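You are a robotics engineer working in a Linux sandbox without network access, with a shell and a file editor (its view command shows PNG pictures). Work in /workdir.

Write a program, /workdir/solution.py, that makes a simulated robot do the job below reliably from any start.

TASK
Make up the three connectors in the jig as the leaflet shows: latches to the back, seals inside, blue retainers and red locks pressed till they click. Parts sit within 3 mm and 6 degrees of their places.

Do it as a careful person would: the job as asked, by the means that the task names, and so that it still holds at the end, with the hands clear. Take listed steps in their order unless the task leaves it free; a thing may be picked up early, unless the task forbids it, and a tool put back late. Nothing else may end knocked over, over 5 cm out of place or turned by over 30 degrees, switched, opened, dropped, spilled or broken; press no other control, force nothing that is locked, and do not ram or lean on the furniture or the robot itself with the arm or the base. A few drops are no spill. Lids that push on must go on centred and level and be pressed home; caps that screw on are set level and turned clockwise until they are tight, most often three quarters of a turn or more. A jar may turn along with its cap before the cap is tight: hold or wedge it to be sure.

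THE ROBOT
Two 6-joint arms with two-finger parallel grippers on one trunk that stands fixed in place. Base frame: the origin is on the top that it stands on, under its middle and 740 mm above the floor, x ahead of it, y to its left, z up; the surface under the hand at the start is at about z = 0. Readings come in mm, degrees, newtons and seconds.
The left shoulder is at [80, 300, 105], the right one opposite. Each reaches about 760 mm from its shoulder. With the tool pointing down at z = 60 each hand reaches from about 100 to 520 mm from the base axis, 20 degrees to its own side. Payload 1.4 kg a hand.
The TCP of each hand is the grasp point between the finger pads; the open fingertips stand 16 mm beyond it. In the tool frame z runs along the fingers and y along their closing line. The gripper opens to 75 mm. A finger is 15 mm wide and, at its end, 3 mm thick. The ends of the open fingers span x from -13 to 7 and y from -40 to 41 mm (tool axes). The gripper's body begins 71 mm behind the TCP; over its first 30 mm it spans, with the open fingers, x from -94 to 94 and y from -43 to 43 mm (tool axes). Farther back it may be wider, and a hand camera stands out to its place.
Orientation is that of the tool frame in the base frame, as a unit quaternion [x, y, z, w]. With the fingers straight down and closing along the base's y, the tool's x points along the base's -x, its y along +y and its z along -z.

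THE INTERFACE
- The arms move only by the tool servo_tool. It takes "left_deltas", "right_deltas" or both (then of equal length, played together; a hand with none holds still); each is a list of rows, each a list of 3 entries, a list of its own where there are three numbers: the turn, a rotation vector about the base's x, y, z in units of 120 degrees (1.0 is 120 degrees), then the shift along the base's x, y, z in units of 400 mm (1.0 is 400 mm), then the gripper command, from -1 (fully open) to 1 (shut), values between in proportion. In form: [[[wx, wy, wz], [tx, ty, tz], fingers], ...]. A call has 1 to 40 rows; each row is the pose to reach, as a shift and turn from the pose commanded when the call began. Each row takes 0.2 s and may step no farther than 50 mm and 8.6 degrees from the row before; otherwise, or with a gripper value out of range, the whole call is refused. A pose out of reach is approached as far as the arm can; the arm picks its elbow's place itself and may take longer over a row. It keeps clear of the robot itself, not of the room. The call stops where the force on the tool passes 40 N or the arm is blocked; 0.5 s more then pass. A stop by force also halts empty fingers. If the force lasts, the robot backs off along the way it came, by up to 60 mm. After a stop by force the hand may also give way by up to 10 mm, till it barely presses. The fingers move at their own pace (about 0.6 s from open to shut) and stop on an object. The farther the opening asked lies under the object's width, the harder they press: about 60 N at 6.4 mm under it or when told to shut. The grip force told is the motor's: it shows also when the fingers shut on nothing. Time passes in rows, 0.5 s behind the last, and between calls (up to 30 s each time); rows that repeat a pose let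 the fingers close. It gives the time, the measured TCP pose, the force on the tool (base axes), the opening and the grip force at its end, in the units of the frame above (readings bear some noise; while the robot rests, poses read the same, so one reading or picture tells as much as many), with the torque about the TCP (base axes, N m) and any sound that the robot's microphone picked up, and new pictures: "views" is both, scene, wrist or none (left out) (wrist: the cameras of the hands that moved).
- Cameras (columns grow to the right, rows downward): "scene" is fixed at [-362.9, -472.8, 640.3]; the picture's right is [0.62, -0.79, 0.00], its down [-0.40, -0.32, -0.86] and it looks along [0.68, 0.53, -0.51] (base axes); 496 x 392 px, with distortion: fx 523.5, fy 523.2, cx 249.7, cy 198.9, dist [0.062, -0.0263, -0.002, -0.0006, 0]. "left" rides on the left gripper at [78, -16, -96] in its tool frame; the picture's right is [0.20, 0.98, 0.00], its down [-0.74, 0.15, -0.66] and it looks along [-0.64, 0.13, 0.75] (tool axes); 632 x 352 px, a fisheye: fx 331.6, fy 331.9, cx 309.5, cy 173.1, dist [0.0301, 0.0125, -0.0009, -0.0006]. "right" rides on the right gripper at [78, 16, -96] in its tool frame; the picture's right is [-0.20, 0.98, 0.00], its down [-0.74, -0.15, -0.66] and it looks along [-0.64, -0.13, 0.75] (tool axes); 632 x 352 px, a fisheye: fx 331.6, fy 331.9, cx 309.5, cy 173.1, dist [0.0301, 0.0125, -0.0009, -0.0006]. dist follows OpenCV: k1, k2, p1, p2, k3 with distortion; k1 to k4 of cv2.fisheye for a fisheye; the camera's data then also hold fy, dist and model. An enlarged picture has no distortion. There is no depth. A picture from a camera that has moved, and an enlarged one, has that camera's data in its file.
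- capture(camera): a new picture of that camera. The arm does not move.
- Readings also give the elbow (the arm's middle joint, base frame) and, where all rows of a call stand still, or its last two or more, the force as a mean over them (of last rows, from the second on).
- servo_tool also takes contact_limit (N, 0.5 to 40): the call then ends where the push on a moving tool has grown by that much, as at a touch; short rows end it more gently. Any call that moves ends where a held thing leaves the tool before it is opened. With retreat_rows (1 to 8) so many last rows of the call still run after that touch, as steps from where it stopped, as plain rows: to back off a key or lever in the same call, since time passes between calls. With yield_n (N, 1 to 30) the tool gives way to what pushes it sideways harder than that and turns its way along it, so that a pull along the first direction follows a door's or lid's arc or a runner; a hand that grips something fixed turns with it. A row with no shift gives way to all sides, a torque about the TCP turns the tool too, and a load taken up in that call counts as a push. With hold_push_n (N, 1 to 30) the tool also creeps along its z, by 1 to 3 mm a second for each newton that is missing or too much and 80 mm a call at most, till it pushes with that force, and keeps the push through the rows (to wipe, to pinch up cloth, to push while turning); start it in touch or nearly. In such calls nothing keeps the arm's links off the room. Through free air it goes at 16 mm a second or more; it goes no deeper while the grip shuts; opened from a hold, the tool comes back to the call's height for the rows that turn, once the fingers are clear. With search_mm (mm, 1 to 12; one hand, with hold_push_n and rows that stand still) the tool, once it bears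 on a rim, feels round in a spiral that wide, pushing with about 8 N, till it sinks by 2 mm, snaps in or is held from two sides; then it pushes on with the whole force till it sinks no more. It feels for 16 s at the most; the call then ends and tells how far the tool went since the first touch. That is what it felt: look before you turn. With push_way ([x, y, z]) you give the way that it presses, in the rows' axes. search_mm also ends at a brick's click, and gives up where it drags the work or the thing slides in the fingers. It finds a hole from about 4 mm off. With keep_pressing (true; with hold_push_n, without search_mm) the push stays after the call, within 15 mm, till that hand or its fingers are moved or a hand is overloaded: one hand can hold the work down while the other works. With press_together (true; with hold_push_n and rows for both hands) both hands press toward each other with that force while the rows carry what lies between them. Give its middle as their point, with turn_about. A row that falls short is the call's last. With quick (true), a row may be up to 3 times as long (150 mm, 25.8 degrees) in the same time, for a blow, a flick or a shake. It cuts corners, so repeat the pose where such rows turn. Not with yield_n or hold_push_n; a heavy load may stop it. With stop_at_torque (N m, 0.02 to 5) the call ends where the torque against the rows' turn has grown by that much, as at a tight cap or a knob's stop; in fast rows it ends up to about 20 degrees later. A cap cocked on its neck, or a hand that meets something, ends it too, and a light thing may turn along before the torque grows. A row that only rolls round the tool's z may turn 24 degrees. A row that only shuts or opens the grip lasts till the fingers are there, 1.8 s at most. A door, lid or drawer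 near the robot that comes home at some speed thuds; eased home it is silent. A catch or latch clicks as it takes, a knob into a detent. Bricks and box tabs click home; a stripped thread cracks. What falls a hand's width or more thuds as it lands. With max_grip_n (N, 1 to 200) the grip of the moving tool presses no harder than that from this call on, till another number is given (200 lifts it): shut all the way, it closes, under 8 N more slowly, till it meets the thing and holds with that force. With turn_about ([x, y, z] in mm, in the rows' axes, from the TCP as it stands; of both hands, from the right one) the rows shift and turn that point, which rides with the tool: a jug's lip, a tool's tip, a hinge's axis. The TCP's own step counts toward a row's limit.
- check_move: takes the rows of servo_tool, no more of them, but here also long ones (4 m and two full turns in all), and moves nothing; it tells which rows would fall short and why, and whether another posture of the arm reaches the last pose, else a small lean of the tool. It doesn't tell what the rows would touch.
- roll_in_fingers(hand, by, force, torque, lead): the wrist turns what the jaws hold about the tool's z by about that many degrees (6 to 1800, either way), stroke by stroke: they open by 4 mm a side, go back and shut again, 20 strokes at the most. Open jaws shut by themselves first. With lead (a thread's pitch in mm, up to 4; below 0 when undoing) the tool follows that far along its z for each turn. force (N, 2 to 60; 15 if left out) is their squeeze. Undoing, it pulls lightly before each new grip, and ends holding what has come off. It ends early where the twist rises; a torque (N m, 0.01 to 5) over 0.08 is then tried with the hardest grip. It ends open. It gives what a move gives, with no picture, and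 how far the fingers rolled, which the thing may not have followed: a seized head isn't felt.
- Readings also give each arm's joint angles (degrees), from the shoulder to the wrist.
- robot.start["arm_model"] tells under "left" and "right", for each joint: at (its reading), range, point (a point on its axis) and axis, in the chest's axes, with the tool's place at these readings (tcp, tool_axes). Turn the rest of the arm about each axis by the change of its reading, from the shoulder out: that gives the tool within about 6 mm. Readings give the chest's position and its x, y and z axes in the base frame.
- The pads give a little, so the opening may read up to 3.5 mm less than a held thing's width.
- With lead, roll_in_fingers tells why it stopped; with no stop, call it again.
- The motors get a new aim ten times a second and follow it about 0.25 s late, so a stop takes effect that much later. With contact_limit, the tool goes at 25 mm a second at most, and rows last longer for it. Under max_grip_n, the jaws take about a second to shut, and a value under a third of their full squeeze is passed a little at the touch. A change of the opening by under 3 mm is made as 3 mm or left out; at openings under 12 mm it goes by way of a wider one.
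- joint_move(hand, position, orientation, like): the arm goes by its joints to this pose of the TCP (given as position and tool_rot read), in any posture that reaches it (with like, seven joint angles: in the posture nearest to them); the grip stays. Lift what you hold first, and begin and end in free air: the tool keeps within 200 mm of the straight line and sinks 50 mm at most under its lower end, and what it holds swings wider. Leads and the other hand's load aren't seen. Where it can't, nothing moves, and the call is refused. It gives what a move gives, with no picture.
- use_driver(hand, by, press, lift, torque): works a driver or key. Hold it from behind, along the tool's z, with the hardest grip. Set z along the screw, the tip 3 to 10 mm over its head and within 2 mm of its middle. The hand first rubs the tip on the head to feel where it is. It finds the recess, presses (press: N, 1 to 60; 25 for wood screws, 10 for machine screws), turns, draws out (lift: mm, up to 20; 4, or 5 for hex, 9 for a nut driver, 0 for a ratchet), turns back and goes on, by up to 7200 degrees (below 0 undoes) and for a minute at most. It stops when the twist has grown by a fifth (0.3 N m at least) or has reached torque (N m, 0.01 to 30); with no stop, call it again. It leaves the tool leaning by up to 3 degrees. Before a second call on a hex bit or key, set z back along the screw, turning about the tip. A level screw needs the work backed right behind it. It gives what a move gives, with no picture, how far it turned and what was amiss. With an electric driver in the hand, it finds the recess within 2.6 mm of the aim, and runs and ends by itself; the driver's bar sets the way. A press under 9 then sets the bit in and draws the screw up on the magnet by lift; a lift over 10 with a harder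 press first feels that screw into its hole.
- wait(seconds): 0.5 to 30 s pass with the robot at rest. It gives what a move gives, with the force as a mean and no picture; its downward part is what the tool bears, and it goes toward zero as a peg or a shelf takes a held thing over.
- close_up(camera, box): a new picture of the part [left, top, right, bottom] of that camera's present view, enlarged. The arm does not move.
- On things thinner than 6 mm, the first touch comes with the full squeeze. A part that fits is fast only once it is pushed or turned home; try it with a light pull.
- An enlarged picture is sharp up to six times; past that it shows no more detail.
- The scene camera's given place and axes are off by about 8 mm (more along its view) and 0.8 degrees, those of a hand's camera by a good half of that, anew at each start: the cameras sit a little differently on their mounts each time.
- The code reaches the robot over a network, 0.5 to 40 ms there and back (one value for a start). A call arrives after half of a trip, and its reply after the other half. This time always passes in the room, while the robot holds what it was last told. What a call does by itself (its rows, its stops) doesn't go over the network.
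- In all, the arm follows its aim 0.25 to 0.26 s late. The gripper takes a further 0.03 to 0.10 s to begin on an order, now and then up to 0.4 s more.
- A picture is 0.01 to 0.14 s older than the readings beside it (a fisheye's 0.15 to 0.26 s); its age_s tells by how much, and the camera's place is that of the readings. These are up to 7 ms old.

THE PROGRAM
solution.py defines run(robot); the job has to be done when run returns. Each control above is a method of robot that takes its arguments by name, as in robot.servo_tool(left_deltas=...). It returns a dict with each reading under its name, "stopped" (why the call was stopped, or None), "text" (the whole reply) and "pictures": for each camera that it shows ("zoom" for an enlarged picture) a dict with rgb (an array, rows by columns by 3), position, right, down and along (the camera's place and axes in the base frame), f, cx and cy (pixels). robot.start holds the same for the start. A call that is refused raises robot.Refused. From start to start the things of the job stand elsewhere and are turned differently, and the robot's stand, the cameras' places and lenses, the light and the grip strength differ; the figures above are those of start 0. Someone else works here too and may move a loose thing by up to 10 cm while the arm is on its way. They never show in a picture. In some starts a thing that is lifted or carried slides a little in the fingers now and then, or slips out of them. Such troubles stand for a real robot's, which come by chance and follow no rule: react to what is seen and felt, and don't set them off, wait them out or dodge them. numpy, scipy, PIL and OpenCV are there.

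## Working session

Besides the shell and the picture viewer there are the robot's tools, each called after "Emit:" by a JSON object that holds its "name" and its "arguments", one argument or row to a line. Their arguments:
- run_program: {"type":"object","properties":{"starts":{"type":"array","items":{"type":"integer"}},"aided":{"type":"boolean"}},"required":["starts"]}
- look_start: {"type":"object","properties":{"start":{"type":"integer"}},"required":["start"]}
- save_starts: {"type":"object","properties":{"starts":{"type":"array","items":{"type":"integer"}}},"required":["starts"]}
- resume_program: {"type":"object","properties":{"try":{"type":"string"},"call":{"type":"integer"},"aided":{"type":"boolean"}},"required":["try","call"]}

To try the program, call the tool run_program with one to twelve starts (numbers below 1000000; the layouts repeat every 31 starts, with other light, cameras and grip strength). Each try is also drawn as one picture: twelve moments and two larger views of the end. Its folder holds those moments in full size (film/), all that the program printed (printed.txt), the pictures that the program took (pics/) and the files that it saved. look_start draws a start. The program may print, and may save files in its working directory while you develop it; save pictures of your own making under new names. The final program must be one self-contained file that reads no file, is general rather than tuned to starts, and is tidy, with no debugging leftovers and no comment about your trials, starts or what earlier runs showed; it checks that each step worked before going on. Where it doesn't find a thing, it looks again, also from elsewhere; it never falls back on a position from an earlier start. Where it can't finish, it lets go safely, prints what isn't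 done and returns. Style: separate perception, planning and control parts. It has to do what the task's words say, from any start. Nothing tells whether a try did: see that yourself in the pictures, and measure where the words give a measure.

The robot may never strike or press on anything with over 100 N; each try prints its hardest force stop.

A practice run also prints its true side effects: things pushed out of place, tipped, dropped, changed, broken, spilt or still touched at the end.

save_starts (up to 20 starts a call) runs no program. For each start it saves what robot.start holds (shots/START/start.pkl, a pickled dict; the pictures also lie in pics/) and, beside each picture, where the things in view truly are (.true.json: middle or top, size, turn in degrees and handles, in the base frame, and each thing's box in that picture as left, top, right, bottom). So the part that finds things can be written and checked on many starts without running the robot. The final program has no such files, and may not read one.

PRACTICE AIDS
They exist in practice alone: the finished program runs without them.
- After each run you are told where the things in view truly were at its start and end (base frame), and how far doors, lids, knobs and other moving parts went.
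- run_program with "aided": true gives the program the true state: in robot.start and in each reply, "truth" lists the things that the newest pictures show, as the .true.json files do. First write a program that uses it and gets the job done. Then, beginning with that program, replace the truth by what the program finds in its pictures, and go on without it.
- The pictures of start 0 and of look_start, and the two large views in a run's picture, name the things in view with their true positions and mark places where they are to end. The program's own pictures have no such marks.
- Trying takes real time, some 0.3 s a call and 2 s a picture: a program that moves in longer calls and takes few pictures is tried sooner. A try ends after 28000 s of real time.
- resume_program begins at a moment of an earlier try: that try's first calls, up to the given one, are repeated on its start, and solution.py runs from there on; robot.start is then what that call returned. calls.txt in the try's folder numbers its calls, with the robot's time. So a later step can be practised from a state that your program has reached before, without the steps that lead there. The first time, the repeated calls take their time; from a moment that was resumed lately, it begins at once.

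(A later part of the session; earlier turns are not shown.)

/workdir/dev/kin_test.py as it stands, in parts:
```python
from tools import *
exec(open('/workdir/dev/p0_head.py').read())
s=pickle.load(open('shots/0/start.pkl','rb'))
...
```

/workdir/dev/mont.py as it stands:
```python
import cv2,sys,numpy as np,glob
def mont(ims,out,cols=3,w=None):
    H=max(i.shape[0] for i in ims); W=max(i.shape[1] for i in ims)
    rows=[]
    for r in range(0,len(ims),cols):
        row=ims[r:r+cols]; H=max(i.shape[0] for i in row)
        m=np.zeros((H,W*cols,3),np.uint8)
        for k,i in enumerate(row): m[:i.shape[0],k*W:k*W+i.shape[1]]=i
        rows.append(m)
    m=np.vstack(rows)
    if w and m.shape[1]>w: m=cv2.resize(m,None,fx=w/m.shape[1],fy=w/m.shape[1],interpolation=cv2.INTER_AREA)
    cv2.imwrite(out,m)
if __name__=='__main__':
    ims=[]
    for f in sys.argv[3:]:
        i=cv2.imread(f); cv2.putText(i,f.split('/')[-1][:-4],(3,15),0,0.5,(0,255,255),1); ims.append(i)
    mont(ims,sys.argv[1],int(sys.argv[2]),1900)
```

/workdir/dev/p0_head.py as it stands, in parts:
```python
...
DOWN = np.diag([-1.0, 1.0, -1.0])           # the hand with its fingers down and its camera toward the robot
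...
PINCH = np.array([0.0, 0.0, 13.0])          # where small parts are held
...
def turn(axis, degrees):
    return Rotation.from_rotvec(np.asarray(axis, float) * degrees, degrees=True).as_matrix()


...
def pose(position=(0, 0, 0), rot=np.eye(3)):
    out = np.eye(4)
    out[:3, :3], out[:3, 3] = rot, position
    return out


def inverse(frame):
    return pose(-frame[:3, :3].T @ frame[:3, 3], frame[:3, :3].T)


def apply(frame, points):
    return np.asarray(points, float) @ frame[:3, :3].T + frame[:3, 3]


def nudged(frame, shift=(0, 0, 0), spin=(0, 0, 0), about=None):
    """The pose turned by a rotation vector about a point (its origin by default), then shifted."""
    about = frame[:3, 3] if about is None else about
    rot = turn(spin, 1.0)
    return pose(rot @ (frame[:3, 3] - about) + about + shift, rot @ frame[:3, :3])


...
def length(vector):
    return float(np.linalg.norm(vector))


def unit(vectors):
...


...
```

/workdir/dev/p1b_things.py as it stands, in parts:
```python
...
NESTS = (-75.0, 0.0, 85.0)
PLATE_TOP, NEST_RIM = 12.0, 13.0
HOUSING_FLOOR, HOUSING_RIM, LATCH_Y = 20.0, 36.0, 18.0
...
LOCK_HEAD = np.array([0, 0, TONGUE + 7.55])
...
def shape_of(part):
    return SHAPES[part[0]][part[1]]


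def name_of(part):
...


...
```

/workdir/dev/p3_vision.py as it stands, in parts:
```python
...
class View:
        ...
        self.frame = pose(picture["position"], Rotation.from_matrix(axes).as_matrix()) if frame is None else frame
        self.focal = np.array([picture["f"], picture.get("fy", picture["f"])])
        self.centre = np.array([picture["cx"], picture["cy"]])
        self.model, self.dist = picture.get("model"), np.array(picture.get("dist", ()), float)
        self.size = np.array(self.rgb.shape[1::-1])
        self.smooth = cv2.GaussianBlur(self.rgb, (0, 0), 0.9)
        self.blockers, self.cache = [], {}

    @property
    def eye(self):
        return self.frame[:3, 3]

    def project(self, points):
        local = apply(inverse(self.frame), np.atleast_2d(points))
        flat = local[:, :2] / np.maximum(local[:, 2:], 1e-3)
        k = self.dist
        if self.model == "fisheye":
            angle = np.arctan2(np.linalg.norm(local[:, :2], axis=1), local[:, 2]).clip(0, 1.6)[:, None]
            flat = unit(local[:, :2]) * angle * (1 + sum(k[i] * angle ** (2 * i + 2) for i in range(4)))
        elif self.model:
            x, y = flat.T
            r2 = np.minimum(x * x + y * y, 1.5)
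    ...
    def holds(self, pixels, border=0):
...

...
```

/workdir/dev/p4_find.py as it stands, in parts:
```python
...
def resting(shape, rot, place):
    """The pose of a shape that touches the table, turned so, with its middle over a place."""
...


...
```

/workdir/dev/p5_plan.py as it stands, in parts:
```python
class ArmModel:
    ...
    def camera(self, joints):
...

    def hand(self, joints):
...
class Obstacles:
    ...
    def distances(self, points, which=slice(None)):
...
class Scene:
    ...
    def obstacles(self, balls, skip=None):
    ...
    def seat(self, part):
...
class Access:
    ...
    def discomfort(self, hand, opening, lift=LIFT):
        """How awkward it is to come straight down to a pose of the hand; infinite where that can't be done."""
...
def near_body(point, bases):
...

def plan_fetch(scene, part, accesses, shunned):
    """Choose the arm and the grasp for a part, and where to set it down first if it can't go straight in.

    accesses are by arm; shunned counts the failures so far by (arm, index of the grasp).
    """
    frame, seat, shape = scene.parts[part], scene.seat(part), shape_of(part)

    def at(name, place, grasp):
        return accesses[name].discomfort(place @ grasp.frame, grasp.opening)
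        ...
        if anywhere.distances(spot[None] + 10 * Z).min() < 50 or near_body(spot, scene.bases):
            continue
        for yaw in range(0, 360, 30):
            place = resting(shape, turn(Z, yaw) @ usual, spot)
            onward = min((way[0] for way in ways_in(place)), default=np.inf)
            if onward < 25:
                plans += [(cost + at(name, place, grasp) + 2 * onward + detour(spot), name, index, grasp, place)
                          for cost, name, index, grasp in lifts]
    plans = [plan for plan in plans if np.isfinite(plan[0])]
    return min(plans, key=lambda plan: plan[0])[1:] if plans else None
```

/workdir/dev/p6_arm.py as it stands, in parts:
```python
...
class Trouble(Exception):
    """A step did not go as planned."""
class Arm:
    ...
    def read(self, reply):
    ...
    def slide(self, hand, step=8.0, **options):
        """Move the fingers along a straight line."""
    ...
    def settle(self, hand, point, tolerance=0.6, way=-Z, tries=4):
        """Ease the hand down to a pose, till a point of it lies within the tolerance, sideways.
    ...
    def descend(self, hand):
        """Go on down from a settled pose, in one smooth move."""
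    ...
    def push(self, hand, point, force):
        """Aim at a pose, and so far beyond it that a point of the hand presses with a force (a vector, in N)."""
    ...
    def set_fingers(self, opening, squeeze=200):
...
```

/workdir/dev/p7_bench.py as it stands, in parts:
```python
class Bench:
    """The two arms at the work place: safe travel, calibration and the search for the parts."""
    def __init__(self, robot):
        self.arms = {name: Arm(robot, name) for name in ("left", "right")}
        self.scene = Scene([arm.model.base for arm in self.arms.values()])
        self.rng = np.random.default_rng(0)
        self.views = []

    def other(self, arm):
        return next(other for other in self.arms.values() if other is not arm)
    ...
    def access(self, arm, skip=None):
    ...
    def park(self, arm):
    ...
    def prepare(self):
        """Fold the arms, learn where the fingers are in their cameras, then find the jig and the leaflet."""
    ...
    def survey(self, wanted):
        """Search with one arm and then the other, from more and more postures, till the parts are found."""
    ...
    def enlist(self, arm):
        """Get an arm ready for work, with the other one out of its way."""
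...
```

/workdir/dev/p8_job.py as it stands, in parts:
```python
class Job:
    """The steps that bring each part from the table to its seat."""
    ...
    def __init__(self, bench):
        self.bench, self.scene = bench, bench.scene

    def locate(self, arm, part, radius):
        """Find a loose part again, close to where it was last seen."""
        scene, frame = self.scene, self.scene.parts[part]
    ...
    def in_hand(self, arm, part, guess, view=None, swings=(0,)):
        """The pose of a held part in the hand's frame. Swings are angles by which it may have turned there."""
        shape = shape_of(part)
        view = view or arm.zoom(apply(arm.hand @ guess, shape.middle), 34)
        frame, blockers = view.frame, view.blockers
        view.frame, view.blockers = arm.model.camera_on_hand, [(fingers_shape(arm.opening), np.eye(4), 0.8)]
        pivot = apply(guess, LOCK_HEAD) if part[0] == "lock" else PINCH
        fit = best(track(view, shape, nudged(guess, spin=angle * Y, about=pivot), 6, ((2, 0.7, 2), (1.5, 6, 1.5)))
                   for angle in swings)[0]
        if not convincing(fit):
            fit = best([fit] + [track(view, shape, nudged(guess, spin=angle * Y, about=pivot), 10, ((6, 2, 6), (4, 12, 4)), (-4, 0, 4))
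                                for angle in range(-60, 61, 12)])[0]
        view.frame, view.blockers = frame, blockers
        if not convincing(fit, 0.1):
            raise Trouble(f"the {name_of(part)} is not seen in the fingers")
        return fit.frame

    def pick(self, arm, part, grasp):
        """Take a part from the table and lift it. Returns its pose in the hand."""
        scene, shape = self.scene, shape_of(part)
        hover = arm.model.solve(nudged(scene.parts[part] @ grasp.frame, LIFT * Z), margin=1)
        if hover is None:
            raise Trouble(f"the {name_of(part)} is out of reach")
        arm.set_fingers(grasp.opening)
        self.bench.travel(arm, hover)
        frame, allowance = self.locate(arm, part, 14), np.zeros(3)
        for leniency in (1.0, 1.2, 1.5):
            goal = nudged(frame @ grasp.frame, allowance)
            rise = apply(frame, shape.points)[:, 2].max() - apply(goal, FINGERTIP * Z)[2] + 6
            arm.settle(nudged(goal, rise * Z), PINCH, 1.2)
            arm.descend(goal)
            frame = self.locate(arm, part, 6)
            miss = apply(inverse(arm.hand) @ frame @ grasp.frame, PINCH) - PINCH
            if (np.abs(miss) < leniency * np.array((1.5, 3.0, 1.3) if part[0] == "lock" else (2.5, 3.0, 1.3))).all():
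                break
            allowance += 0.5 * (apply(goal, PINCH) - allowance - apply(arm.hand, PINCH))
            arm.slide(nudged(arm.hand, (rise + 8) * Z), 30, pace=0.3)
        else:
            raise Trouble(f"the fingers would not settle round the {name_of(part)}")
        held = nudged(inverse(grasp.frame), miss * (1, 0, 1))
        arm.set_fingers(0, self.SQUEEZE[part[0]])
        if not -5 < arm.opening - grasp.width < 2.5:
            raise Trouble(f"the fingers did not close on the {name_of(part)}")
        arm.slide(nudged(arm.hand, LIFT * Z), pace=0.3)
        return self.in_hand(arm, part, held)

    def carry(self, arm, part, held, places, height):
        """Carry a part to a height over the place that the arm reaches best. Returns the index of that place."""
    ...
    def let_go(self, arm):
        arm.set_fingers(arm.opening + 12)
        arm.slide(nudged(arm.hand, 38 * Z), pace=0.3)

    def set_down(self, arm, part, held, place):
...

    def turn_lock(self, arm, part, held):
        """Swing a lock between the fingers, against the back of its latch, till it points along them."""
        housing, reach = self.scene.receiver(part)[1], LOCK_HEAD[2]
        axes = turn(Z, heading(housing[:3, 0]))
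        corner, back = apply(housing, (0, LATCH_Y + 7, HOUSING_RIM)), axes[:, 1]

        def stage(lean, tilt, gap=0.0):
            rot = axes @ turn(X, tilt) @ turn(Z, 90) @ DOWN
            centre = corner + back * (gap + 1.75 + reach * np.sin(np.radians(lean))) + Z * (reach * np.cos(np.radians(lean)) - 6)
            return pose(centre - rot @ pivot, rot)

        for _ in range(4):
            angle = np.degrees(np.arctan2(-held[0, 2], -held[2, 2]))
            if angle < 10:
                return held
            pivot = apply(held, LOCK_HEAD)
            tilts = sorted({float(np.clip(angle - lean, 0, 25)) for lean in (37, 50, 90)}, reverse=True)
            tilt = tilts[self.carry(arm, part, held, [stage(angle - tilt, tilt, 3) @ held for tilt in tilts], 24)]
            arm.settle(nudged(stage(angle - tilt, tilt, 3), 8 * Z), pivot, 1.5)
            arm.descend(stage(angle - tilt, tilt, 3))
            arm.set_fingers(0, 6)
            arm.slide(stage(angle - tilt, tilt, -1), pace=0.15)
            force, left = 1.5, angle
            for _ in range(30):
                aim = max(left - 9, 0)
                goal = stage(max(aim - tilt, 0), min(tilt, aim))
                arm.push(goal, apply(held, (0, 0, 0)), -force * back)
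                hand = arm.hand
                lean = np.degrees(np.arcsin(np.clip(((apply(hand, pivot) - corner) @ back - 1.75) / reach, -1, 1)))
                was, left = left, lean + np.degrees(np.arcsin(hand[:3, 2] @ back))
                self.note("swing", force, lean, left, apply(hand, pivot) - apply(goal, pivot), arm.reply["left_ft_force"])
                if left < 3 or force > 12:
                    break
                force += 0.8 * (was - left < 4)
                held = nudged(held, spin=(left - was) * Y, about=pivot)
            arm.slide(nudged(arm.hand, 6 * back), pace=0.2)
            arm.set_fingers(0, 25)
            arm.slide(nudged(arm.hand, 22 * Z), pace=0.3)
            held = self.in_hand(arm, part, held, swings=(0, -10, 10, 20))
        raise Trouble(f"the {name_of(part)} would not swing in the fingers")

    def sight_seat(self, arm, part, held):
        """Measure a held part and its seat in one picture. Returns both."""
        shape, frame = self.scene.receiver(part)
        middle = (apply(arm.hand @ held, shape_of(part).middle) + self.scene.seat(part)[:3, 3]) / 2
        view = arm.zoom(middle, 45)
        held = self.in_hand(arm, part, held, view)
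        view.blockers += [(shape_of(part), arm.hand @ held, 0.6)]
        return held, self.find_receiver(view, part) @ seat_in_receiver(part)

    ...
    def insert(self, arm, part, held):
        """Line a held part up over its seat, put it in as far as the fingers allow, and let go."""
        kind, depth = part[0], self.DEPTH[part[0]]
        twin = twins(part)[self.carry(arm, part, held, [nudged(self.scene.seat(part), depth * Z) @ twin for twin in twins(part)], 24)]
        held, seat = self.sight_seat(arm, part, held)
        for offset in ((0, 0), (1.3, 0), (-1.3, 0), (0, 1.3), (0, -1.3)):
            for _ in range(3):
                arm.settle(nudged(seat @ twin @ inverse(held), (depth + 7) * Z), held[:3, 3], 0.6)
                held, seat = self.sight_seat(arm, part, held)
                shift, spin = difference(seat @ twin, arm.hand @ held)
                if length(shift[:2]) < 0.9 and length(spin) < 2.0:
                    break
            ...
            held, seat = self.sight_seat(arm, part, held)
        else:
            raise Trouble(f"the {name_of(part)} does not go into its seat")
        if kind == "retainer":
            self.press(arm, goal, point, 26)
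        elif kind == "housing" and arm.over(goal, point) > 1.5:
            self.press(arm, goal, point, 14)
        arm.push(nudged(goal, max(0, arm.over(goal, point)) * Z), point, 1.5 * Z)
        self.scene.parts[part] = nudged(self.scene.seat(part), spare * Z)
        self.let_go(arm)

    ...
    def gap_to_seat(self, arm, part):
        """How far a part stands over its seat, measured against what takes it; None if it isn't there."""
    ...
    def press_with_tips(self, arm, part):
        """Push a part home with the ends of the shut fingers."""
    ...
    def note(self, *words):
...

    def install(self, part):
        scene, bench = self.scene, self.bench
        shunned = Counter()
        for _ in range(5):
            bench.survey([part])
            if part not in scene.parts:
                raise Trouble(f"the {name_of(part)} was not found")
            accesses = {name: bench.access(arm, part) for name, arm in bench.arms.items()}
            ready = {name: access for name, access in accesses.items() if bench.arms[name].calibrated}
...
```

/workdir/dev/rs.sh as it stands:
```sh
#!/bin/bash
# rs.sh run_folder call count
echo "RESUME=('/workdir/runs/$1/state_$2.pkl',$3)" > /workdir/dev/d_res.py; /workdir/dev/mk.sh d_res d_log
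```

```bash
cd /workdir; cat dev/d_log.py; cat dev/lib.py; cat dev/tools.py | head -80; ls start0 start0/pics shots 2>/dev/null | head -60
```

```text
# ---- dev harness
import time, pickle, traceback, os, functools
np.set_printoptions(precision=2, suppress=True, linewidth=220)
_LOG=open('log.txt','w'); _S=dict(n=0,t=0,depth=0,ov=0,truth={},pics=0)
os.makedirs('ov',exist_ok=True)
def log(*a):
    print('%4d %6.1f'%(_S['n'],_S['t']),' '*_S['depth'],*a,file=_LOG); _LOG.flush()
def _fmt(x):
    if isinstance(x,np.ndarray) and x.shape==(4,4):
        r=x[:3,:3]; return '<%s yaw%.1f z%s>'%(x[:3,3].round(1),heading(r[:,0]),r[:,2])
    if isinstance(x,Fit): return 'Fit(%.2f/%.0f %s)'%(x.score,x.support,_fmt(x.frame))
    if isinstance(x,(tuple,list)): return '('+', '.join(_fmt(y) for y in x[:6])+')'
    if isinstance(x,(float,np.floating)): return '%.2f'%x
    if isinstance(x,(str,int,np.ndarray,np.integer,bool)) or x is None: return str(x)
    if isinstance(x,Arm): return x.name
    return type(x).__name__
class Proxy:
    def __init__(s,r): s.r=r; s.start=r.start; s.Refused=r.Refused
    def __getattr__(s,name):
        f=getattr(s.r,name)
        def g(**k):
            try: r=f(**k)
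            except s.r.Refused as e:
                _S['n']+=1; log('REFUSED',name,e); raise
            _S['n']+=1; _S['t']=r.get('time_s',_S['t']); _S['last']=r
            if r.get('pictures'): _S['pics']+=1
            for t in r.get('truth',[]) or []: _S['truth'][t['name']]=t
            extra=[l for l in r['text'].split('\n') if l and 'allow a turn' not in l and not l.startswith(('left_','right_','time_s','chest','Picture','picture'))]
            if name in('servo_tool','joint_move') and (extra or r['stopped']): log('  !',name,r['stopped'],extra,[k for k in r if not k.startswith(('left_','right_','time_s','chest')) and 'allow a turn' not in k and k not in('text','stopped','pictures','truth')])
            return r
        return g
def _wrap(cls,name,after=None):
    f=getattr(cls,name)
    @functools.wraps(f)
    def g(self,*a,**k):
        if cls is Arm:
            r=f(self,*a,**k); after(self,name,*a); return r
        if name in('in_hand','sight_seat','find_receiver','locate'):
            r=f(self,*a,**k)
            if name in('in_hand','locate'): log('<',name,_fmt(r),_truth(a[1]),'hand z',a[0].hand[:3,2])
            return r
        log('>',name,*[_fmt(x) for x in a if not isinstance(x,(View,Grasp))]); _S['depth']+=1
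        try: r=f(self,*a,**k)
        finally: _S['depth']-=1
        if r is not None and name not in('swing',): log('<',name,_fmt(r))
        if after: after(self,*a)
        return r
    setattr(cls,name,g)
_TN={'housing':'connector housing','seal':'wire seal','retainer':'retainer','lock':'latch lock'}
def _truth(part):
    t=_S['truth'].get(SIZES[part[1]]+' '+_TN[part[0]]); return None if t is None else (t['centre'],t.get('yaw'),t.get('tilt'))
def _tr(self,arm,part,*a): log('   truth',_truth(part),_truth(('housing',part[1])) if part[0]!='housing' else '')
def _name(shape):
    return next((k+str(i) for k,v in SHAPES.items() for i,s in enumerate(v) if s is shape),'jig')
def _ov(view,fit,tag):
    im=view.rgb[:,:,::-1].astype(np.uint8).copy(); o=Outline(view,fit.shape,fit.frame,9.0)
    for p,r in zip(o.pixels,o.rim): cv2.circle(im,tuple(np.round(p*8).astype(int)),9,(255,0,255) if r else (0,255,255),-1,cv2.LINE_AA,3)
    _S['ov']+=1; cv2.putText(im,'%d c%d %s %s %.2f'%(_S['ov'],_S['n'],tag,_name(fit.shape),fit.score),(3,22),0,0.7,(0,255,255),2)
    cv2.imwrite('ov/%03d.jpg'%_S['ov'],im,[cv2.IMWRITE_JPEG_QUALITY,80]); log('  ov%d'%_S['ov'],tag,_name(fit.shape),_fmt(fit))
def _wrapf(name):
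    f=globals()[name]
    def g(view,*a,**k):
        r=f(view,*a,**k); _ov(view,r,name); return r
    globals()[name]=g
for _n in ('track','identify'): _wrapf(_n)
for _n in [n for n in vars(Job) if callable(getattr(Job,n)) and n not in('__init__','note')]: _wrap(Job,_n,_tr if _n in('gap_to_seat','pick','locate') else None)
for _n in ('prepare','calibrate','survey','find_fingers'): _wrap(Bench,_n)
def _armstate(self,name,hand=None,*a):
    r=self.reply; n=self.name
    log('  =',name,*( [x.round(2) for x in difference(self.hand,hand)] if isinstance(hand,np.ndarray) else []),'F',r.get(n+'_mean force',r[n+'_ft_force']),'w',self.opening,r[n+'_finger_force'])
for _n in ('settle','push','slide','descend','set_fingers'): _wrap(Arm,_n,_armstate)
Job.note=lambda self,*a: log('#',*[_fmt(x) if not isinstance(x,Exception) else str(x) for x in a])
if 'SWING' in globals():
    _note=Job.note
    def _n2(self,*a):
        _note(self,*a)
        if a[0]=='swing':
            arm=self.bench.arms['left']; v=arm.zoom(apply(arm.hand,(0,0,22)),34); _S['ov']+=1
            cv2.imwrite('ov/s%03d.jpg'%_S['ov'],v.rgb[:,:,::-1].astype(np.uint8)); log('   T',[(_truth((k,2))) for k in('lock','housing')],'hand',_fmt(arm.hand))
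    Job.note=_n2
def _snapshot(job):
    b=job.bench; st=dict(n=_S['n'],scene={k:v for k,v in vars(b.scene).items()},arms={n:{k:v for k,v in vars(a).items() if k not in('robot','reply','lens','model','chain')} for n,a in b.arms.items()},
        models={n:{k:v for k,v in vars(a.model).items() if k!='chain'} for n,a in b.arms.items()},start=_S['start'])
    pickle.dump(st,open('state_%d.pkl'%_S['n'],'wb')); log('STATE',_S['n'])
_install=Job.install
def _inst(self,part):
    _snapshot(self); return _install(self,part)
Job.install=_inst
_run=run
if 'RESUME' in globals():
    def _run(robot):
        st=pickle.load(open(RESUME[0],'rb')); now=robot.start; robot.start=_S['start']=st['start']; _S['n']=st['n']
        bench=Bench(robot); vars(bench.scene).update(st['scene'])
        for n,a in bench.arms.items():
            vars(a).update(st['arms'][n]); vars(a.model).update(st['models'][n])
        job=Job(bench)
        for part in [p for p in STEPS if p not in bench.scene.seated][:RESUME[1]]: job.install(part)
def run(robot):
    t=time.time(); c=time.process_time(); _S['start']=robot.start
    try: _run(Proxy(robot))
    except Exception: log(traceback.format_exc()); print(traceback.format_exc()[-300:])
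    log('END real %.0f cpu %.0f pics %d'%(time.time()-t,time.process_time()-c,_S['pics']))
from tools import *
import os
PARTS=[l.strip() for l in open('/workdir/dev/order.txt') if l.strip()]
for f in PARTS: exec(compile(open('/workdir/dev/%s.py'%f).read(),f,'exec'))
import json,cv2,numpy as np,pickle,sys,glob,time
sys.path.insert(0,'/workdir/dev')
from mont import mont
np.set_printoptions(precision=2, suppress=True, linewidth=200)
def loadpic(f):
    if not f.endswith('.png'): f=glob.glob(f+'*.png')[0]
    d=json.load(open(f[:-4]+'.json')); d['rgb']=cv2.imread(f)[:,:,::-1].copy(); return d
def overlay(view,items,Outline,txt='',up=1):
    im=view.rgb[:,:,::-1].astype(np.uint8).copy()
    if up!=1: im=cv2.resize(im,None,fx=up,fy=up,interpolation=cv2.INTER_CUBIC)
    for shape,frame in items:
        o=Outline(view,shape,frame,6.0/up)
        for p,r in zip(o.pixels,o.rim):
            cv2.circle(im,tuple(np.round(((p+.5)*up-.5)*8).astype(int)),7,(255,0,255) if r else (0,255,255),-1,cv2.LINE_AA,3)
    cv2.putText(im,txt,(3,15),0,0.5,(0,255,255),1)
    return im
shots:
0
1
10
11
12
13
14
15
16
17
18
19
2
3
4
5
6
7
8
9

start0:
pics

start0/pics:
000_left.json
000_left.png
000_right.json
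000_right.png
000_scene.json
000_scene.png
```

View /workdir/start0/pics/000_scene.png

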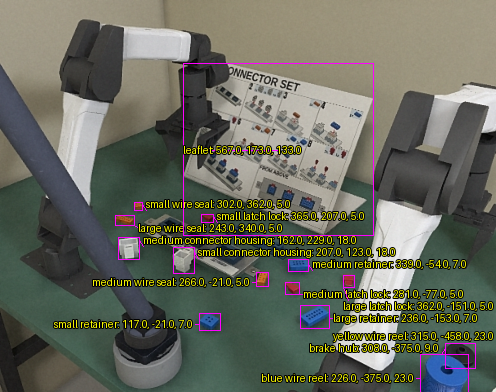

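```bash
cd /workdir; grep -n "swing\|in_hand" runs/017_start1/log.txt | head -40; python - <<'E'
import json,glob
for s in range(20):
    f=glob.glob('shots/%d/pics/*scene.true.json'%s)+glob.glob('shots/%d/*scene.true.json'%s)
    d=json.load(open(f[0]))
    d=d if isinstance(d,list) else d.get('things',d)
    print(s,[(t['name'],t['centre'],t.get('tilt')) for t in d if t.get('tilt') and (('lock' in t['name'] and abs(t['tilt']-90)>4) or ('lock' not in t['name'] and abs(t['tilt'])>4 and 'leaf' not in t['name']))])
print(d[0])
E
```

```text
27: 391  561.1    < in_hand <[14.3  0.1 23.7] yaw90.1 z[-0.86 -0.   -0.51]> ([199.0, 91.0, 45.0], -45.0, 90) hand z [ 0.34  0.33 -0.88]
38: 399  578.2    # swing 1.50 32.27 54.64 [ 1.32  0.04 -1.99] (2.50, -2.30, 0.50)
41: 401  579.1    # swing 1.50 27.74 50.11 [ 1.38 -0.36 -1.8 ] (4.70, -1.70, -0.30)
44: 403  580.1    # swing 1.50 26.85 49.33 [ 2.61 -0.47 -1.97] (4.90, -2.40, 0.80)
47: 405  581.3    # swing 2.30 23.43 45.91 [ 1.76 -0.63 -1.55] (4.40, -1.00, -0.70)
50: 407  582.5    # swing 3.10 20.12 42.60 [ 1.84 -0.67 -1.39] (4.80, -2.10, 0.00)
53: 409  583.6    # swing 3.90 15.05 37.41 [ 1.27 -0.37 -1.06] (6.70, -2.20, 1.70)
56: 411  584.6    # swing 3.90 9.60 31.96 [ 1.2  -0.5  -0.53] (5.40, -2.70, 1.90)
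59: 413  585.6    # swing 3.90 3.67 26.03 [ 1.03 -0.81  0.16] (5.80, -3.20, 0.50)
62: 415  587.5    # swing 3.90 -30.70 -14.63 [-10.43   1.37   0.08] (-1.90, 2.60, -1.50)
82: 420  592.6    < in_hand <[-6.5  0.6 34.9] yaw89.6 z[-0.11 -0.01 -0.99]> ([302.0, 73.0, 76.0], 90.0, 9) hand z [ 0.27  0.01 -0.96]
99: 423  595.2    < in_hand <[-5.4  0.4 33.2] yaw89.7 z[-0.09 -0.02 -1.  ]> ([289.0, 71.0, 86.0], 90.0, 0) hand z [ 0.12 -0.01 -0.99]
103: 425  598.4    < in_hand <[-5.4  0.3 33.2] yaw89.7 z[-0.09 -0.02 -1.  ]> ([293.0, 71.0, 70.0], 90.0, 1) hand z [ 0.1  -0.02 -1.  ]
118: 427  601.2    < in_hand <[-5.3  0.3 33.2] yaw89.8 z[-0.09 -0.02 -1.  ]> ([293.0, 70.0, 69.0], 90.0, 2) hand z [ 0.09 -0.02 -1.  ]
0 []
1 []
2 []
3 [('medium connector housing', [194.0, 140.0, 15.0], 35)]
4 []
5 []
6 []
7 []
8 []
9 []
10 []
11 []
12 []
13 []
14 []
15 []
16 []
17 []
18 []
19 []
{'name': 'small connector housing', 'centre': [138.0, 419.0, 18.0], 'size': [26.0, 36.0, 36.0], 'yaw': 146.0, 'tilt': 0, 'foot_top_z': [0.0, 36.0], 'box': [167, 166, 175, 179]}
```

```bash
cd /workdir; python - <<'E'
import json,glob
nom={'housing':18,'seal':5,'retainer':7,'lock':5}
for s in range(20):
    T={}
    for f in glob.glob('shots/%d/pics/*.true.json'%s):
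        d=json.load(open(f)); d=d if isinstance(d,list) else d.get('things',d)
        for t in d: T[t['name']]=t
    out=[]
    for n,t in T.items():
        k=n.split()[-1]
        if k in nom and (abs(t['centre'][2]-nom[k])>0.6 or t['tilt']!=(90 if k=='lock' else 0)): out.append((n,t['centre'],t['tilt']))
    j=[(n,t['centre'],t['yaw']) for n,t in T.items() if 'jig' in n]
    print(s,len([n for n in T if n.split()[-1] in nom]),j,out)
E
```

```text
0 12 [] []
1 12 [] []
2 12 [] [('small latch lock', [351.0, 89.0, 9.0], 90)]
3 12 [] [('medium connector housing', [194.0, 140.0, 15.0], 35), ('small latch lock', [294.0, 299.0, 7.0], 88)]
4 12 [] [('large latch lock', [379.0, -17.0, 5.0], 94)]
5 12 [] [('large latch lock', [384.0, -19.0, 5.0], 93)]
6 11 [] []
7 10 [] []
8 11 [] []
9 12 [] []
10 12 [] []
11 11 [] []
12 12 [] []
13 12 [] []
14 12 [] []
15 12 [] []
16 12 [] []
17 11 [] []
18 12 [] []
19 12 [] []
```

```bash
cd /workdir; python - <<'E'
import re
p='dev/p5_plan.py'; s=open(p).read()
s+='''

def lock_angle(held):
    """By how much a held lock's tongue points away from the fingers' line, toward the camera."""
    return float(np.degrees(np.arctan2(-held[0, 2], -held[2, 2])))


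def swing_pose(edge, pivot, lean, tilt, gap=0.0):
    """The hand's pose, tilted so, when a lock held at a pivot leans so with its tongue against an edge."""
    rot, reach, lean = turn(X, tilt) @ turn(Z, 90) @ DOWN, LOCK_HEAD[2], np.radians(lean)
    return edge @ pose(np.array([0, gap + 1.75 + reach * np.sin(lean), reach * np.cos(lean) - 7.5]) - rot @ pivot, rot)


def plan_swing(scene, part, held, access, opening):
    """Choose where on the edge of the jig's plate a lock is swung, and the hand's tilt at the outset."""
    angle, pivot, plans = lock_angle(held), apply(held, LOCK_HEAD), []
    loose = [apply(frame, shape_of(other).middle) for other, frame in scene.parts.items() if other not in scene.seated | {part}]
    for x, (y, yaw) in product(np.linspace(-105, 115, 12), ((PLATE_BACK, 0), (PLATE_FRONT, 180))):
        edge = scene.jig @ pose((x, y, 0), turn(Z, yaw))
        crowding = sum(max(0, 50 - length(middle - apply(edge, 12 * Y))) for middle in loose)
        cost = crowding + 0.02 * abs(x - NESTS[part[1]]) + access.discomfort(swing_pose(edge, pivot, 0, 0, -2), opening, 25)
        for tilt in {float(np.clip(angle - lean, 0, 25)) for lean in (37, 50, 90)} if np.isfinite(cost) else ():
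            outset = access.discomfort(swing_pose(edge, pivot, angle - tilt, tilt, 4), opening, 25)
            plans.append((cost + outset - 0.4 * tilt, edge, tilt))
    return cheapest(plans)


def plan_parking(scene, part, held, hand, access, opening):
    """A free place on the table for a held part, on the face that is nearest to being down."""
    shape, rot, plans = shape_of(part), levelled((hand @ held)[:3, :3]), []
    for spot in sorted(scene.spots, key=lambda spot: length(spot - hand[:3, 3])):
        if len(plans) < 60 and access.obstacles.distances(spot[None] + 10 * Z).min() > 50 and not near_body(spot, scene.bases):
            for yaw in range(-180, 180, 30):
                place = resting(shape, turn(Z, yaw) @ rot, spot)
                cost = access.discomfort(place @ inverse(held), opening + 12) + 0.05 * (length(spot - hand[:3, 3]) + abs(yaw))
                plans += [(cost, place)] if np.isfinite(cost) else []
    return cheapest(plans)
'''
s=s.replace('''    plans = [plan for plan in plans if np.isfinite(plan[0])]
    return min(plans, key=lambda plan: plan[0])[1:] if plans else None
''','''    return cheapest(plans)
''')
s=s.replace('''def plan_fetch(''','''def cheapest(plans):
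    """Of plans that each begin with their cost: the rest of the best one, or None."""
    plans = [plan for plan in plans if np.isfinite(plan[0])]
    return min(plans, key=lambda plan: plan[0])[1:] if plans else None


def plan_fetch(''')
open(p,'w').write(s)
p='dev/p1b_things.py'; s=open(p).read()
s=s.replace("PLATE_TOP, NEST_RIM = 12.0, 13.0","PLATE_TOP, PLATE_FRONT, PLATE_BACK, NEST_RIM = 12.0, -44.9, 34.3, 13.0")
open(p,'w').write(s)
p='dev/p0_head.py'; s=open(p).read()
s+='''

def levelled(rot):
    """The rotation, turned by as little as will make one of its axes point straight up."""
    axis = np.abs(rot[2]).argmax()
    up = rot[:, axis] * np.sign(rot[2, axis])
    return turn(unit(np.cross(up, Z)), np.degrees(np.arccos(min(1.0, up[2])))) @ rot
'''
open(p,'w').write(s)

p='dev/p8_job.py'; s=open(p).read()
a=s.index('    def turn_lock'); b=s.index('    def sight_seat')
s=s[:a]+'''    def turn_lock(self, arm, part, held):
        """Swing a lock between the fingers, against the edge of the jig's plate, till it points along them."""
        for _ in range(4):
            angle, pivot = lock_angle(held), apply(held, LOCK_HEAD)
            if angle < 10:
                return held
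            plan = plan_swing(self.scene, part, held, self.bench.access(arm, part), arm.opening)
            if plan is None:
                break
            edge, tilt = plan
            outset = swing_pose(edge, pivot, angle - tilt, tilt, 4)
            self.carry(arm, part, held, [outset @ held], 24)
            arm.settle(nudged(outset, 10 * Z), pivot, 1.5)
            arm.descend(outset)
            arm.set_fingers(0, 4)
            arm.slide(swing_pose(edge, pivot, angle - tilt, tilt), pace=0.15)
            force, back = 1.2, edge[:3, 1]
            for _ in range(30):
                aim = max(angle - 9, 0)
                arm.push(swing_pose(edge, pivot, max(aim - tilt, 0), min(tilt, aim)), held[:3, 3], -force * back)
                stand_off = apply(inverse(edge) @ arm.hand, pivot)[1] - 1.75
                was, angle = angle, np.degrees(np.arcsin([np.clip(stand_off / LOCK_HEAD[2], -1, 1), arm.hand[:3, 2] @ back]).sum())
                self.note("swing", force, stand_off, angle, apply(inverse(edge) @ arm.hand, pivot))
                held = nudged(held, spin=(angle - lock_angle(held)) * Y, about=pivot)
                if angle < 3 or force > 9:
                    break
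                force += 0.6 * (was - angle < 4)
            arm.slide(nudged(arm.hand, 6 * back), pace=0.2)
            arm.set_fingers(0, 25)
            arm.slide(nudged(arm.hand, 22 * Z), pace=0.3)
            held = self.in_hand(arm, part, held, swings=(0, -10, 10, 20))
        raise Trouble(f"the {name_of(part)} would not swing in the fingers")

'''+s[b:]
s=s.replace('''        self.bench, self.scene = bench, bench.scene
''','''        self.bench, self.scene = bench, bench.scene
        self.arm, self.load = None, None        # the arm at work; the part in its hand, with its pose there
        self.offered = {}                       # the parts let go in their seats, with the count of clicks before
''')
s=s.replace('''            raise Trouble(f"the {name_of(part)} is not seen in the fingers")
        return fit.frame
''','''            raise Trouble(f"the {name_of(part)} is not seen in the fingers")
        self.load = part, fit.frame
        return fit.frame
''')
s=s.replace('''            raise Trouble(f"the fingers did not close on the {name_of(part)}")
''','''            raise Trouble(f"the fingers did not close on the {name_of(part)}")
        self.load = part, held
''')
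s=s.replace('''        arm.set_fingers(0, self.SQUEEZE[part[0]])
        if not -5 < arm.opening - grasp.width < 2.5:
''','''        arm.set_fingers(0, self.SQUEEZE[part[0]])
        if not -5 < arm.opening - grasp.width < 2.5:
            arm.set_fingers(grasp.opening)
''')
s=s.replace('''        arm.set_fingers(arm.opening + 12)
''','''        self.load = None
        arm.set_fingers(arm.opening + 12)
''')
s=s.replace('''        kind, depth = part[0], self.DEPTH[part[0]]
''','''        kind, depth, clicks = part[0], self.DEPTH[part[0]], self.bench.clicks
''')
s=s.replace('''        self.scene.parts[part] = nudged(self.scene.seat(part), spare * Z)
''','''        self.scene.parts[part], self.offered[part] = nudged(self.scene.seat(part), spare * Z), clicks
''')
a=s.index('    def install')
s=s[:a]+'''    def fetch(self, part, shunned):
        """Take a part, and put it either into its seat or down where it can be taken better."""
        scene, bench = self.scene, self.bench
        bench.survey([part])
        if part not in scene.parts:
            raise Trouble(f"the {name_of(part)} was not found")
        accesses = {name: bench.access(arm, part) for name, arm in bench.arms.items()}
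        ready = {name: access for name, access in accesses.items() if bench.arms[name].calibrated}
        plan = plan_fetch(scene, part, ready, shunned) or plan_fetch(scene, part, accesses, shunned)
        if plan is None:
            del scene.parts[part]
            raise Trouble(f"there is no way to fetch the {name_of(part)}")
        name, index, grasp, place = plan
        self.note("plan", name, index, place)
        arm = self.arm = bench.arms[name]
        shunned[name, index] += 1
        bench.enlist(arm)
        held = self.pick(arm, part, grasp)
        if place is not None:
            self.set_down(arm, part, held, place)
        else:
            self.insert(arm, part, self.turn_lock(arm, part, held) if part[0] == "lock" else held)
        shunned[name, index] -= 1

    def make_fast(self, arm, part):
        """See that a part which was let go in its seat is in it, and press it till it is home."""
        for attempt in range(4):
            gap = self.gap_to_seat(arm, part)
            if gap is None or gap > self.DEPTH[part[0]] - 1:
                del self.offered[part], self.scene.parts[part]
                raise Trouble(f"the {name_of(part)} is not in its seat")
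            if self.bench.clicks > self.offered[part] if part[0] in ("retainer", "lock") else gap < 1.3:
                self.scene.parts[part] = self.scene.seat(part)
                self.scene.seated.add(part)
                return
            self.press_with_tips(arm, part)
        raise Trouble(f"the {name_of(part)} does not go home")

    def recover(self):
        """After a mishap: get the hand up into free air, and put down what it still holds."""
        arm = self.arm
        if arm is None:
            return
        if apply(arm.hand, PINCH)[2] < 90:
            arm.slide(nudged(arm.hand, 30 * Z), pace=0.3)
        if self.load is not None:
            part, held = self.load
            self.scene.parts.pop(part, None)
            if arm.opening > 6:
                plan = plan_parking(self.scene, part, held, arm.hand, self.bench.access(arm, part), arm.opening)
                self.set_down(arm, part, held, *plan)
            self.load = None
        arm.set_fingers(50)

    def install(self, part):
        """Bring a part to its seat and make it fast, beginning anew after any mishap."""
        shunned = Counter()
        for _ in range(8):
            try:
                if part not in self.offered:
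                    self.fetch(part, shunned)
                if part in self.offered:
                    return self.make_fast(self.arm, part)
            except Trouble as trouble:
                self.note("TROUBLE", trouble)
                self.recover()
        raise Trouble(f"the {name_of(part)} could not be fitted")


STEPS = ([("housing", size) for size in (2, 1, 0)] + [(kind, 2) for kind in ("seal", "retainer", "lock")]
         + list(product(("seal", "retainer", "lock"), (1, 0))))


def run(robot):
    bench = Bench(robot)
    job = Job(bench)
    bench.prepare()
    bench.survey(STEPS)
    for part in STEPS:
        job.install(part)
    for arm in bench.arms.values():
        bench.park(arm)
'''
open(p,'w').write(s)
p='dev/p7_bench.py'; s=open(p).read()
s=s.replace('''        self.views = []

''','''
    @property
    def clicks(self):
        return sum(arm.clicks for arm in self.arms.values())

''')
open(p,'w').write(s)
p='dev/d_log.py'; s=open(p).read()
a=s.index("if 'SWING'"); b=s.index("def _snapshot")
s=s[:a]+s[b:]
s=s.replace("'carry'","'carry'")
open(p,'w').write(s)
E
dev/rs.sh 015_start1 376 1
```

```text
1833 solution.py
```

Emit:
{"name": "resume_program", "arguments": {
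  "try": "015_start1",
  "call": 376,
  "aided": true
}}

```text
start 1: the program ran to its end; ended at 636 s after 64 calls; force stops 0; side effects: none; picture: runs/018_start1/film.png
truly, at the start (base frame, mm): small connector housing middle [365.0, 245.0, 18.0], turned -11.0 degrees; small wire seal middle [391.0, 88.0, 5.0], turned 55.0 degrees; medium connector housing middle [89.0, 168.0, 18.0], turned -143.0 degrees; medium wire seal middle [297.0, 398.0, 5.0], turned -178.0 degrees; large connector housing middle [272.0, 480.0, 18.0], turned 117.0 degrees; large wire seal middle [339.0, 175.0, 5.0], turned -25.0 degrees; small retainer middle [182.0, 183.0, 7.0], turned -37.0 degrees; small latch lock middle [185.0, -24.0, 5.0], turned 30.0 degrees; medium retainer middle [145.0, 45.0, 7.0], turned 82.0 degrees; medium latch lock middle [291.0, -25.0, 5.0], turned -36.0 degrees; large retainer middle [389.0, 176.0, 7.0], turned 89.0 degrees; large latch lock middle [200.0, 90.0, 5.0], turned -45.0 degrees; brake hub middle [308.0, -375.0, 9.0], turned -180.0 degrees; yellow wire reel middle [315.0, -458.0, 23.0], turned 180.0 degrees; blue wire reel middle [226.0, -375.0, 23.0], turned -180.0 degrees; leaflet middle [526.0, 87.0, 133.0], turned -92.0 degrees
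truly, at the end (base frame, mm): small connector housing middle [282.0, 230.0, 31.0], turned -90.0 degrees; small wire seal middle [391.0, 88.0, 5.0], turned 55.0 degrees; medium connector housing middle [282.0, 155.0, 31.0], turned -90.0 degrees; medium wire seal middle [297.0, 398.0, 5.0], turned -178.0 degrees; large connector housing middle [282.0, 70.0, 31.0], turned -90.0 degrees; small retainer middle [182.0, 183.0, 7.0], turned -37.0 degrees; small latch lock middle [185.0, -24.0, 5.0], turned 30.0 degrees; medium retainer middle [145.0, 45.0, 7.0], turned 82.0 degrees; medium latch lock middle [291.0, -25.0, 5.0], turned -36.0 degrees; large retainer middle [275.0, 70.0, 50.0], turned -90.0 degrees; large latch lock middle [293.0, 70.0, 50.0], turned 88.0 degrees; blue wire reel middle [226.0, -375.0, 23.0], turned -180.0 degrees; white wire reel middle [226.0, -464.0, 23.0], turned -180.0 degrees; brake hub middle [308.0, -375.0, 9.0], turned -180.0 degrees; yellow wire reel middle [315.0, -458.0, 23.0], turned 180.0 degrees; leaflet middle [526.0, 87.0, 133.0], turned -92.0 degrees
```

```bash
cd /workdir; grep -v "ov[0-9]\|= push\|  ! " runs/018_start1/log.txt | sed -n 14,90p | cut -c1-190
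```

```text
 387  555.7       = descend [ 0.17 -0.21  3.25] [-0.3   0.24  0.25] F [-0.2, -0.8, 4.3] w 32.0 0.1
 388  555.7     < locate <[206.4  97.3   5.5] yaw-45.4 z[-0.71 -0.7  -0.  ]> ([200.0, 90.0, 5.0], -45.0, 90) hand z [ 0.34  0.33 -0.88]
 389  557.4       = slide [ 0.43  1.28 -1.06] [ 0.36 -0.01  0.15] F [0.3, -0.7, -1.5] w 32.0 0.0
 390  559.7       = settle [-0.24  0.04 -0.1 ] [-0.1   0.31  0.26] F [0.4, -0.3, 2.4] w 32.0 0.0
 391  561.3       = descend [-0.01 -0.69  4.01] [-0.21  0.15 -0.01] F [-0.1, -2.2, 5.8] w 32.0 0.0
 392  561.3     < locate <[206.6  97.3   5.5] yaw-45.4 z[-0.71 -0.7   0.  ]> ([200.0, 90.0, 5.0], -45.0, 90) hand z [ 0.34  0.33 -0.88]
 393  564.6       = set_fingers F [-0.81, -1.83, 4.63] w 18.0 16.5
 394  566.7       = slide [-0.13  0.63 -2.34] [ 0.06 -0.06 -0.16] F [-0.1, 0.0, -2.9] w 18.0 15.8
 395  566.7     < in_hand <[14.6  0.1 24.1] yaw90.1 z[-0.86  0.   -0.52]> ([200.0, 91.0, 44.0], -45.0, 90) hand z [ 0.35  0.33 -0.88]
 395  566.7    < pick <[14.6  0.1 24.1] yaw90.1 z[-0.86  0.   -0.52]>
 395  566.7       truth ([200.0, 91.0, 44.0], -45.0, 90) ([282.0, 70.0, 31.0], -89.0, 0)
 395  566.7    > turn_lock left (lock, 2) <[14.6  0.1 24.1] yaw90.1 z[-0.86  0.   -0.52]>
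 395  566.7     > carry left (lock, 2) <[14.6  0.1 24.1] yaw90.1 z[-0.86  0.   -0.52]> (<[311.8 117.7   4.5] yaw89.2 z[ 0.6  -0.01  0.8 ]>) 24
 398  575.7     < carry 0
 399  578.0       = settle [-0.15 -0.75 -0.74] [ 0.04 -0.06  0.08] F [-0.1, 0.3, 2.1] w 18.0 16.6
 400  579.5       = descend [ 0.33 -1.05  0.15] [ 0.04 -0.06  0.08] F [0.3, 0.9, 2.2] w 18.0 15.7
 401  581.5       = set_fingers F [0.74, -0.04, 1.67] w 18.4 7.4
 402  582.6       = slide [ 1.42  0.9  -1.63] [0.13 0.05 0.21] F [3.9, -2.3, 0.3] w 18.4 7.0
 403  583.9     # swing 1.20 12.19 58.95 [-0.48 13.94  8.64]
 404  584.9     # swing 1.80 11.77 57.38 [-0.28 13.52  8.73]
 405  585.8     # swing 2.40 10.87 54.36 [-0.23 12.62  9.14]
 406  586.7     # swing 3.00 9.47 49.81 [-0.05 11.22  9.54]
 407  587.6     # swing 3.00 7.68 44.41 [ 0.07  9.43 10.36]
 408  588.6     # swing 3.00 6.15 39.74 [-0.15  7.9  11.25]
 409  589.5     # swing 3.00 4.47 34.96 [-0.22  6.22 11.67]
 410  590.4     # swing 3.00 2.12 28.04 [ 0.2   3.87 12.06]
 411  591.8     # swing 3.00 -5.19 4.26 [-1.48 -3.44 11.67]
 412  596.3     # swing 3.00 -6.95 -20.09 [-2.08 -5.2  12.85]
 413  597.8       = slide [-0.27  3.11 -1.53] [0.45 0.22 0.  ] F [-3.3, 1.6, -1.5] w 18.2 7.4
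 414  599.7       = set_fingers F [-3.23, 1.48, -0.8] w 17.8 20.8
 415  601.3       = slide [-0.25  1.88 -2.78] [0.46 0.23 0.  ] F [-0.5, -0.2, -3.1] w 17.8 20.5
 416  601.3     < in_hand <[-8.2 -0.1 32. ] yaw90.0 z[ 0.02  0.   -1.  ]> ([315.0, 126.0, 36.0], 90.0, 2) hand z [-0.01  0.03 -1.  ]
 416  601.3    < turn_lock <[-8.2 -0.1 32. ] yaw90.0 z[ 0.02  0.   -1.  ]>
 416  601.3    > insert left (lock, 2) <[-8.2 -0.1 32. ] yaw90.0 z[ 0.02  0.   -1.  ]>
 416  601.3     > carry left (lock, 2) <[-8.2 -0.1 32. ] yaw90.0 z[ 0.02  0.   -1.  ]> (<[289.2  67.9  48.5] yaw-90.6 z[0. 0. 1.]>, <[289.2  67.9  48.5] yaw89.4 z[0. 0. 1.]>) 24
 418  604.1     < carry 1
 419  604.1     < in_hand <[-8.4 -0.1 32.3] yaw90.1 z[ 0.02 -0.   -1.  ]> ([293.0, 71.0, 84.0], 90.0, 2) hand z [-0.03  0.   -1.  ]
 421  609.2       = settle [ 0.25 -0.04  0.04] [-0.13  0.04  0.36] F [0.0, 0.7, 1.5] w 17.8 20.6
 422  609.2     < in_hand <[-8.4 -0.1 32.3] yaw90.0 z[ 0.03 -0.   -1.  ]> ([293.0, 71.0, 68.0], 91.0, 3) hand z [-0.05 -0.   -1.  ]
 423  611.0       = descend [ 0.21 -0.69  0.34] [0.34 0.27 0.15] F [4.2, -2.6, 4.9] w 17.8 20.7
 424  611.9     > let_go left
 425  613.5        = set_fingers F [2.27, -0.5, 2.16] w 29.8 0.1
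 426  615.4        = slide [ 0.09  0.02 -3.07] [0.35 0.35 0.23] F [1.0, 0.0, -3.0] w 29.8 0.0
 426  615.4   > make_fast left (lock, 2)
 426  615.4    > gap_to_seat left (lock, 2)
 427  615.4     # gap 0.98 33.48
 427  615.4    < gap_to_seat 2.00
 427  615.4       truth ([293.0, 70.0, 51.0], 88.0, 0) ([282.0, 70.0, 31.0], -90.0, 0)
 427  615.4    > press_with_tips left (lock, 2)
 428  619.5       = set_fingers F [1.75, -1.0, -0.9] w 0.0 0.2
 432  625.7       = settle [-0.34  0.21 -0.81] [ 0.16 -0.02  0.07] F [0.2, 1.3, 1.1] w 0.0 0.1
 433  627.2       = descend [-0.18 -0.19  1.98] [-0.06 -0.25  0.18] F [1.7, 0.1, 3.6] w 0.0 0.0
 433  627.2     > press left <[290.5  67.9  79.2] yaw179.4 z[ 0.  0. -1.]> [ 1.3  0.  16. ] 34
 434  628.6      # press 6 [0.11 0.11 1.16]
 435  629.7      # press 10 [0.08 0.14 0.57]
 436  630.8      # press 14 [ 0.81  0.23 -0.94]
 438  634.5       = slide [-0.41  0.42 -3.2 ] [0.4  0.1  0.53] F [0.1, 0.9, -1.9] w 0.0 0.0
 439  636.2       = set_fingers F [-0.25, 0.36, -2.86] w 49.8 0.1
 439  636.2    > gap_to_seat left (lock, 2)
 440  636.2     # gap 0.97 30.24
 440  636.2    < gap_to_seat 0.47
 440  636.2       truth ([293.0, 70.0, 50.0], 88.0, 0) ([282.0, 70.0, 31.0], -90.0, 0)
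 440  636.2  END real 87 cpu 5 pics 10
```

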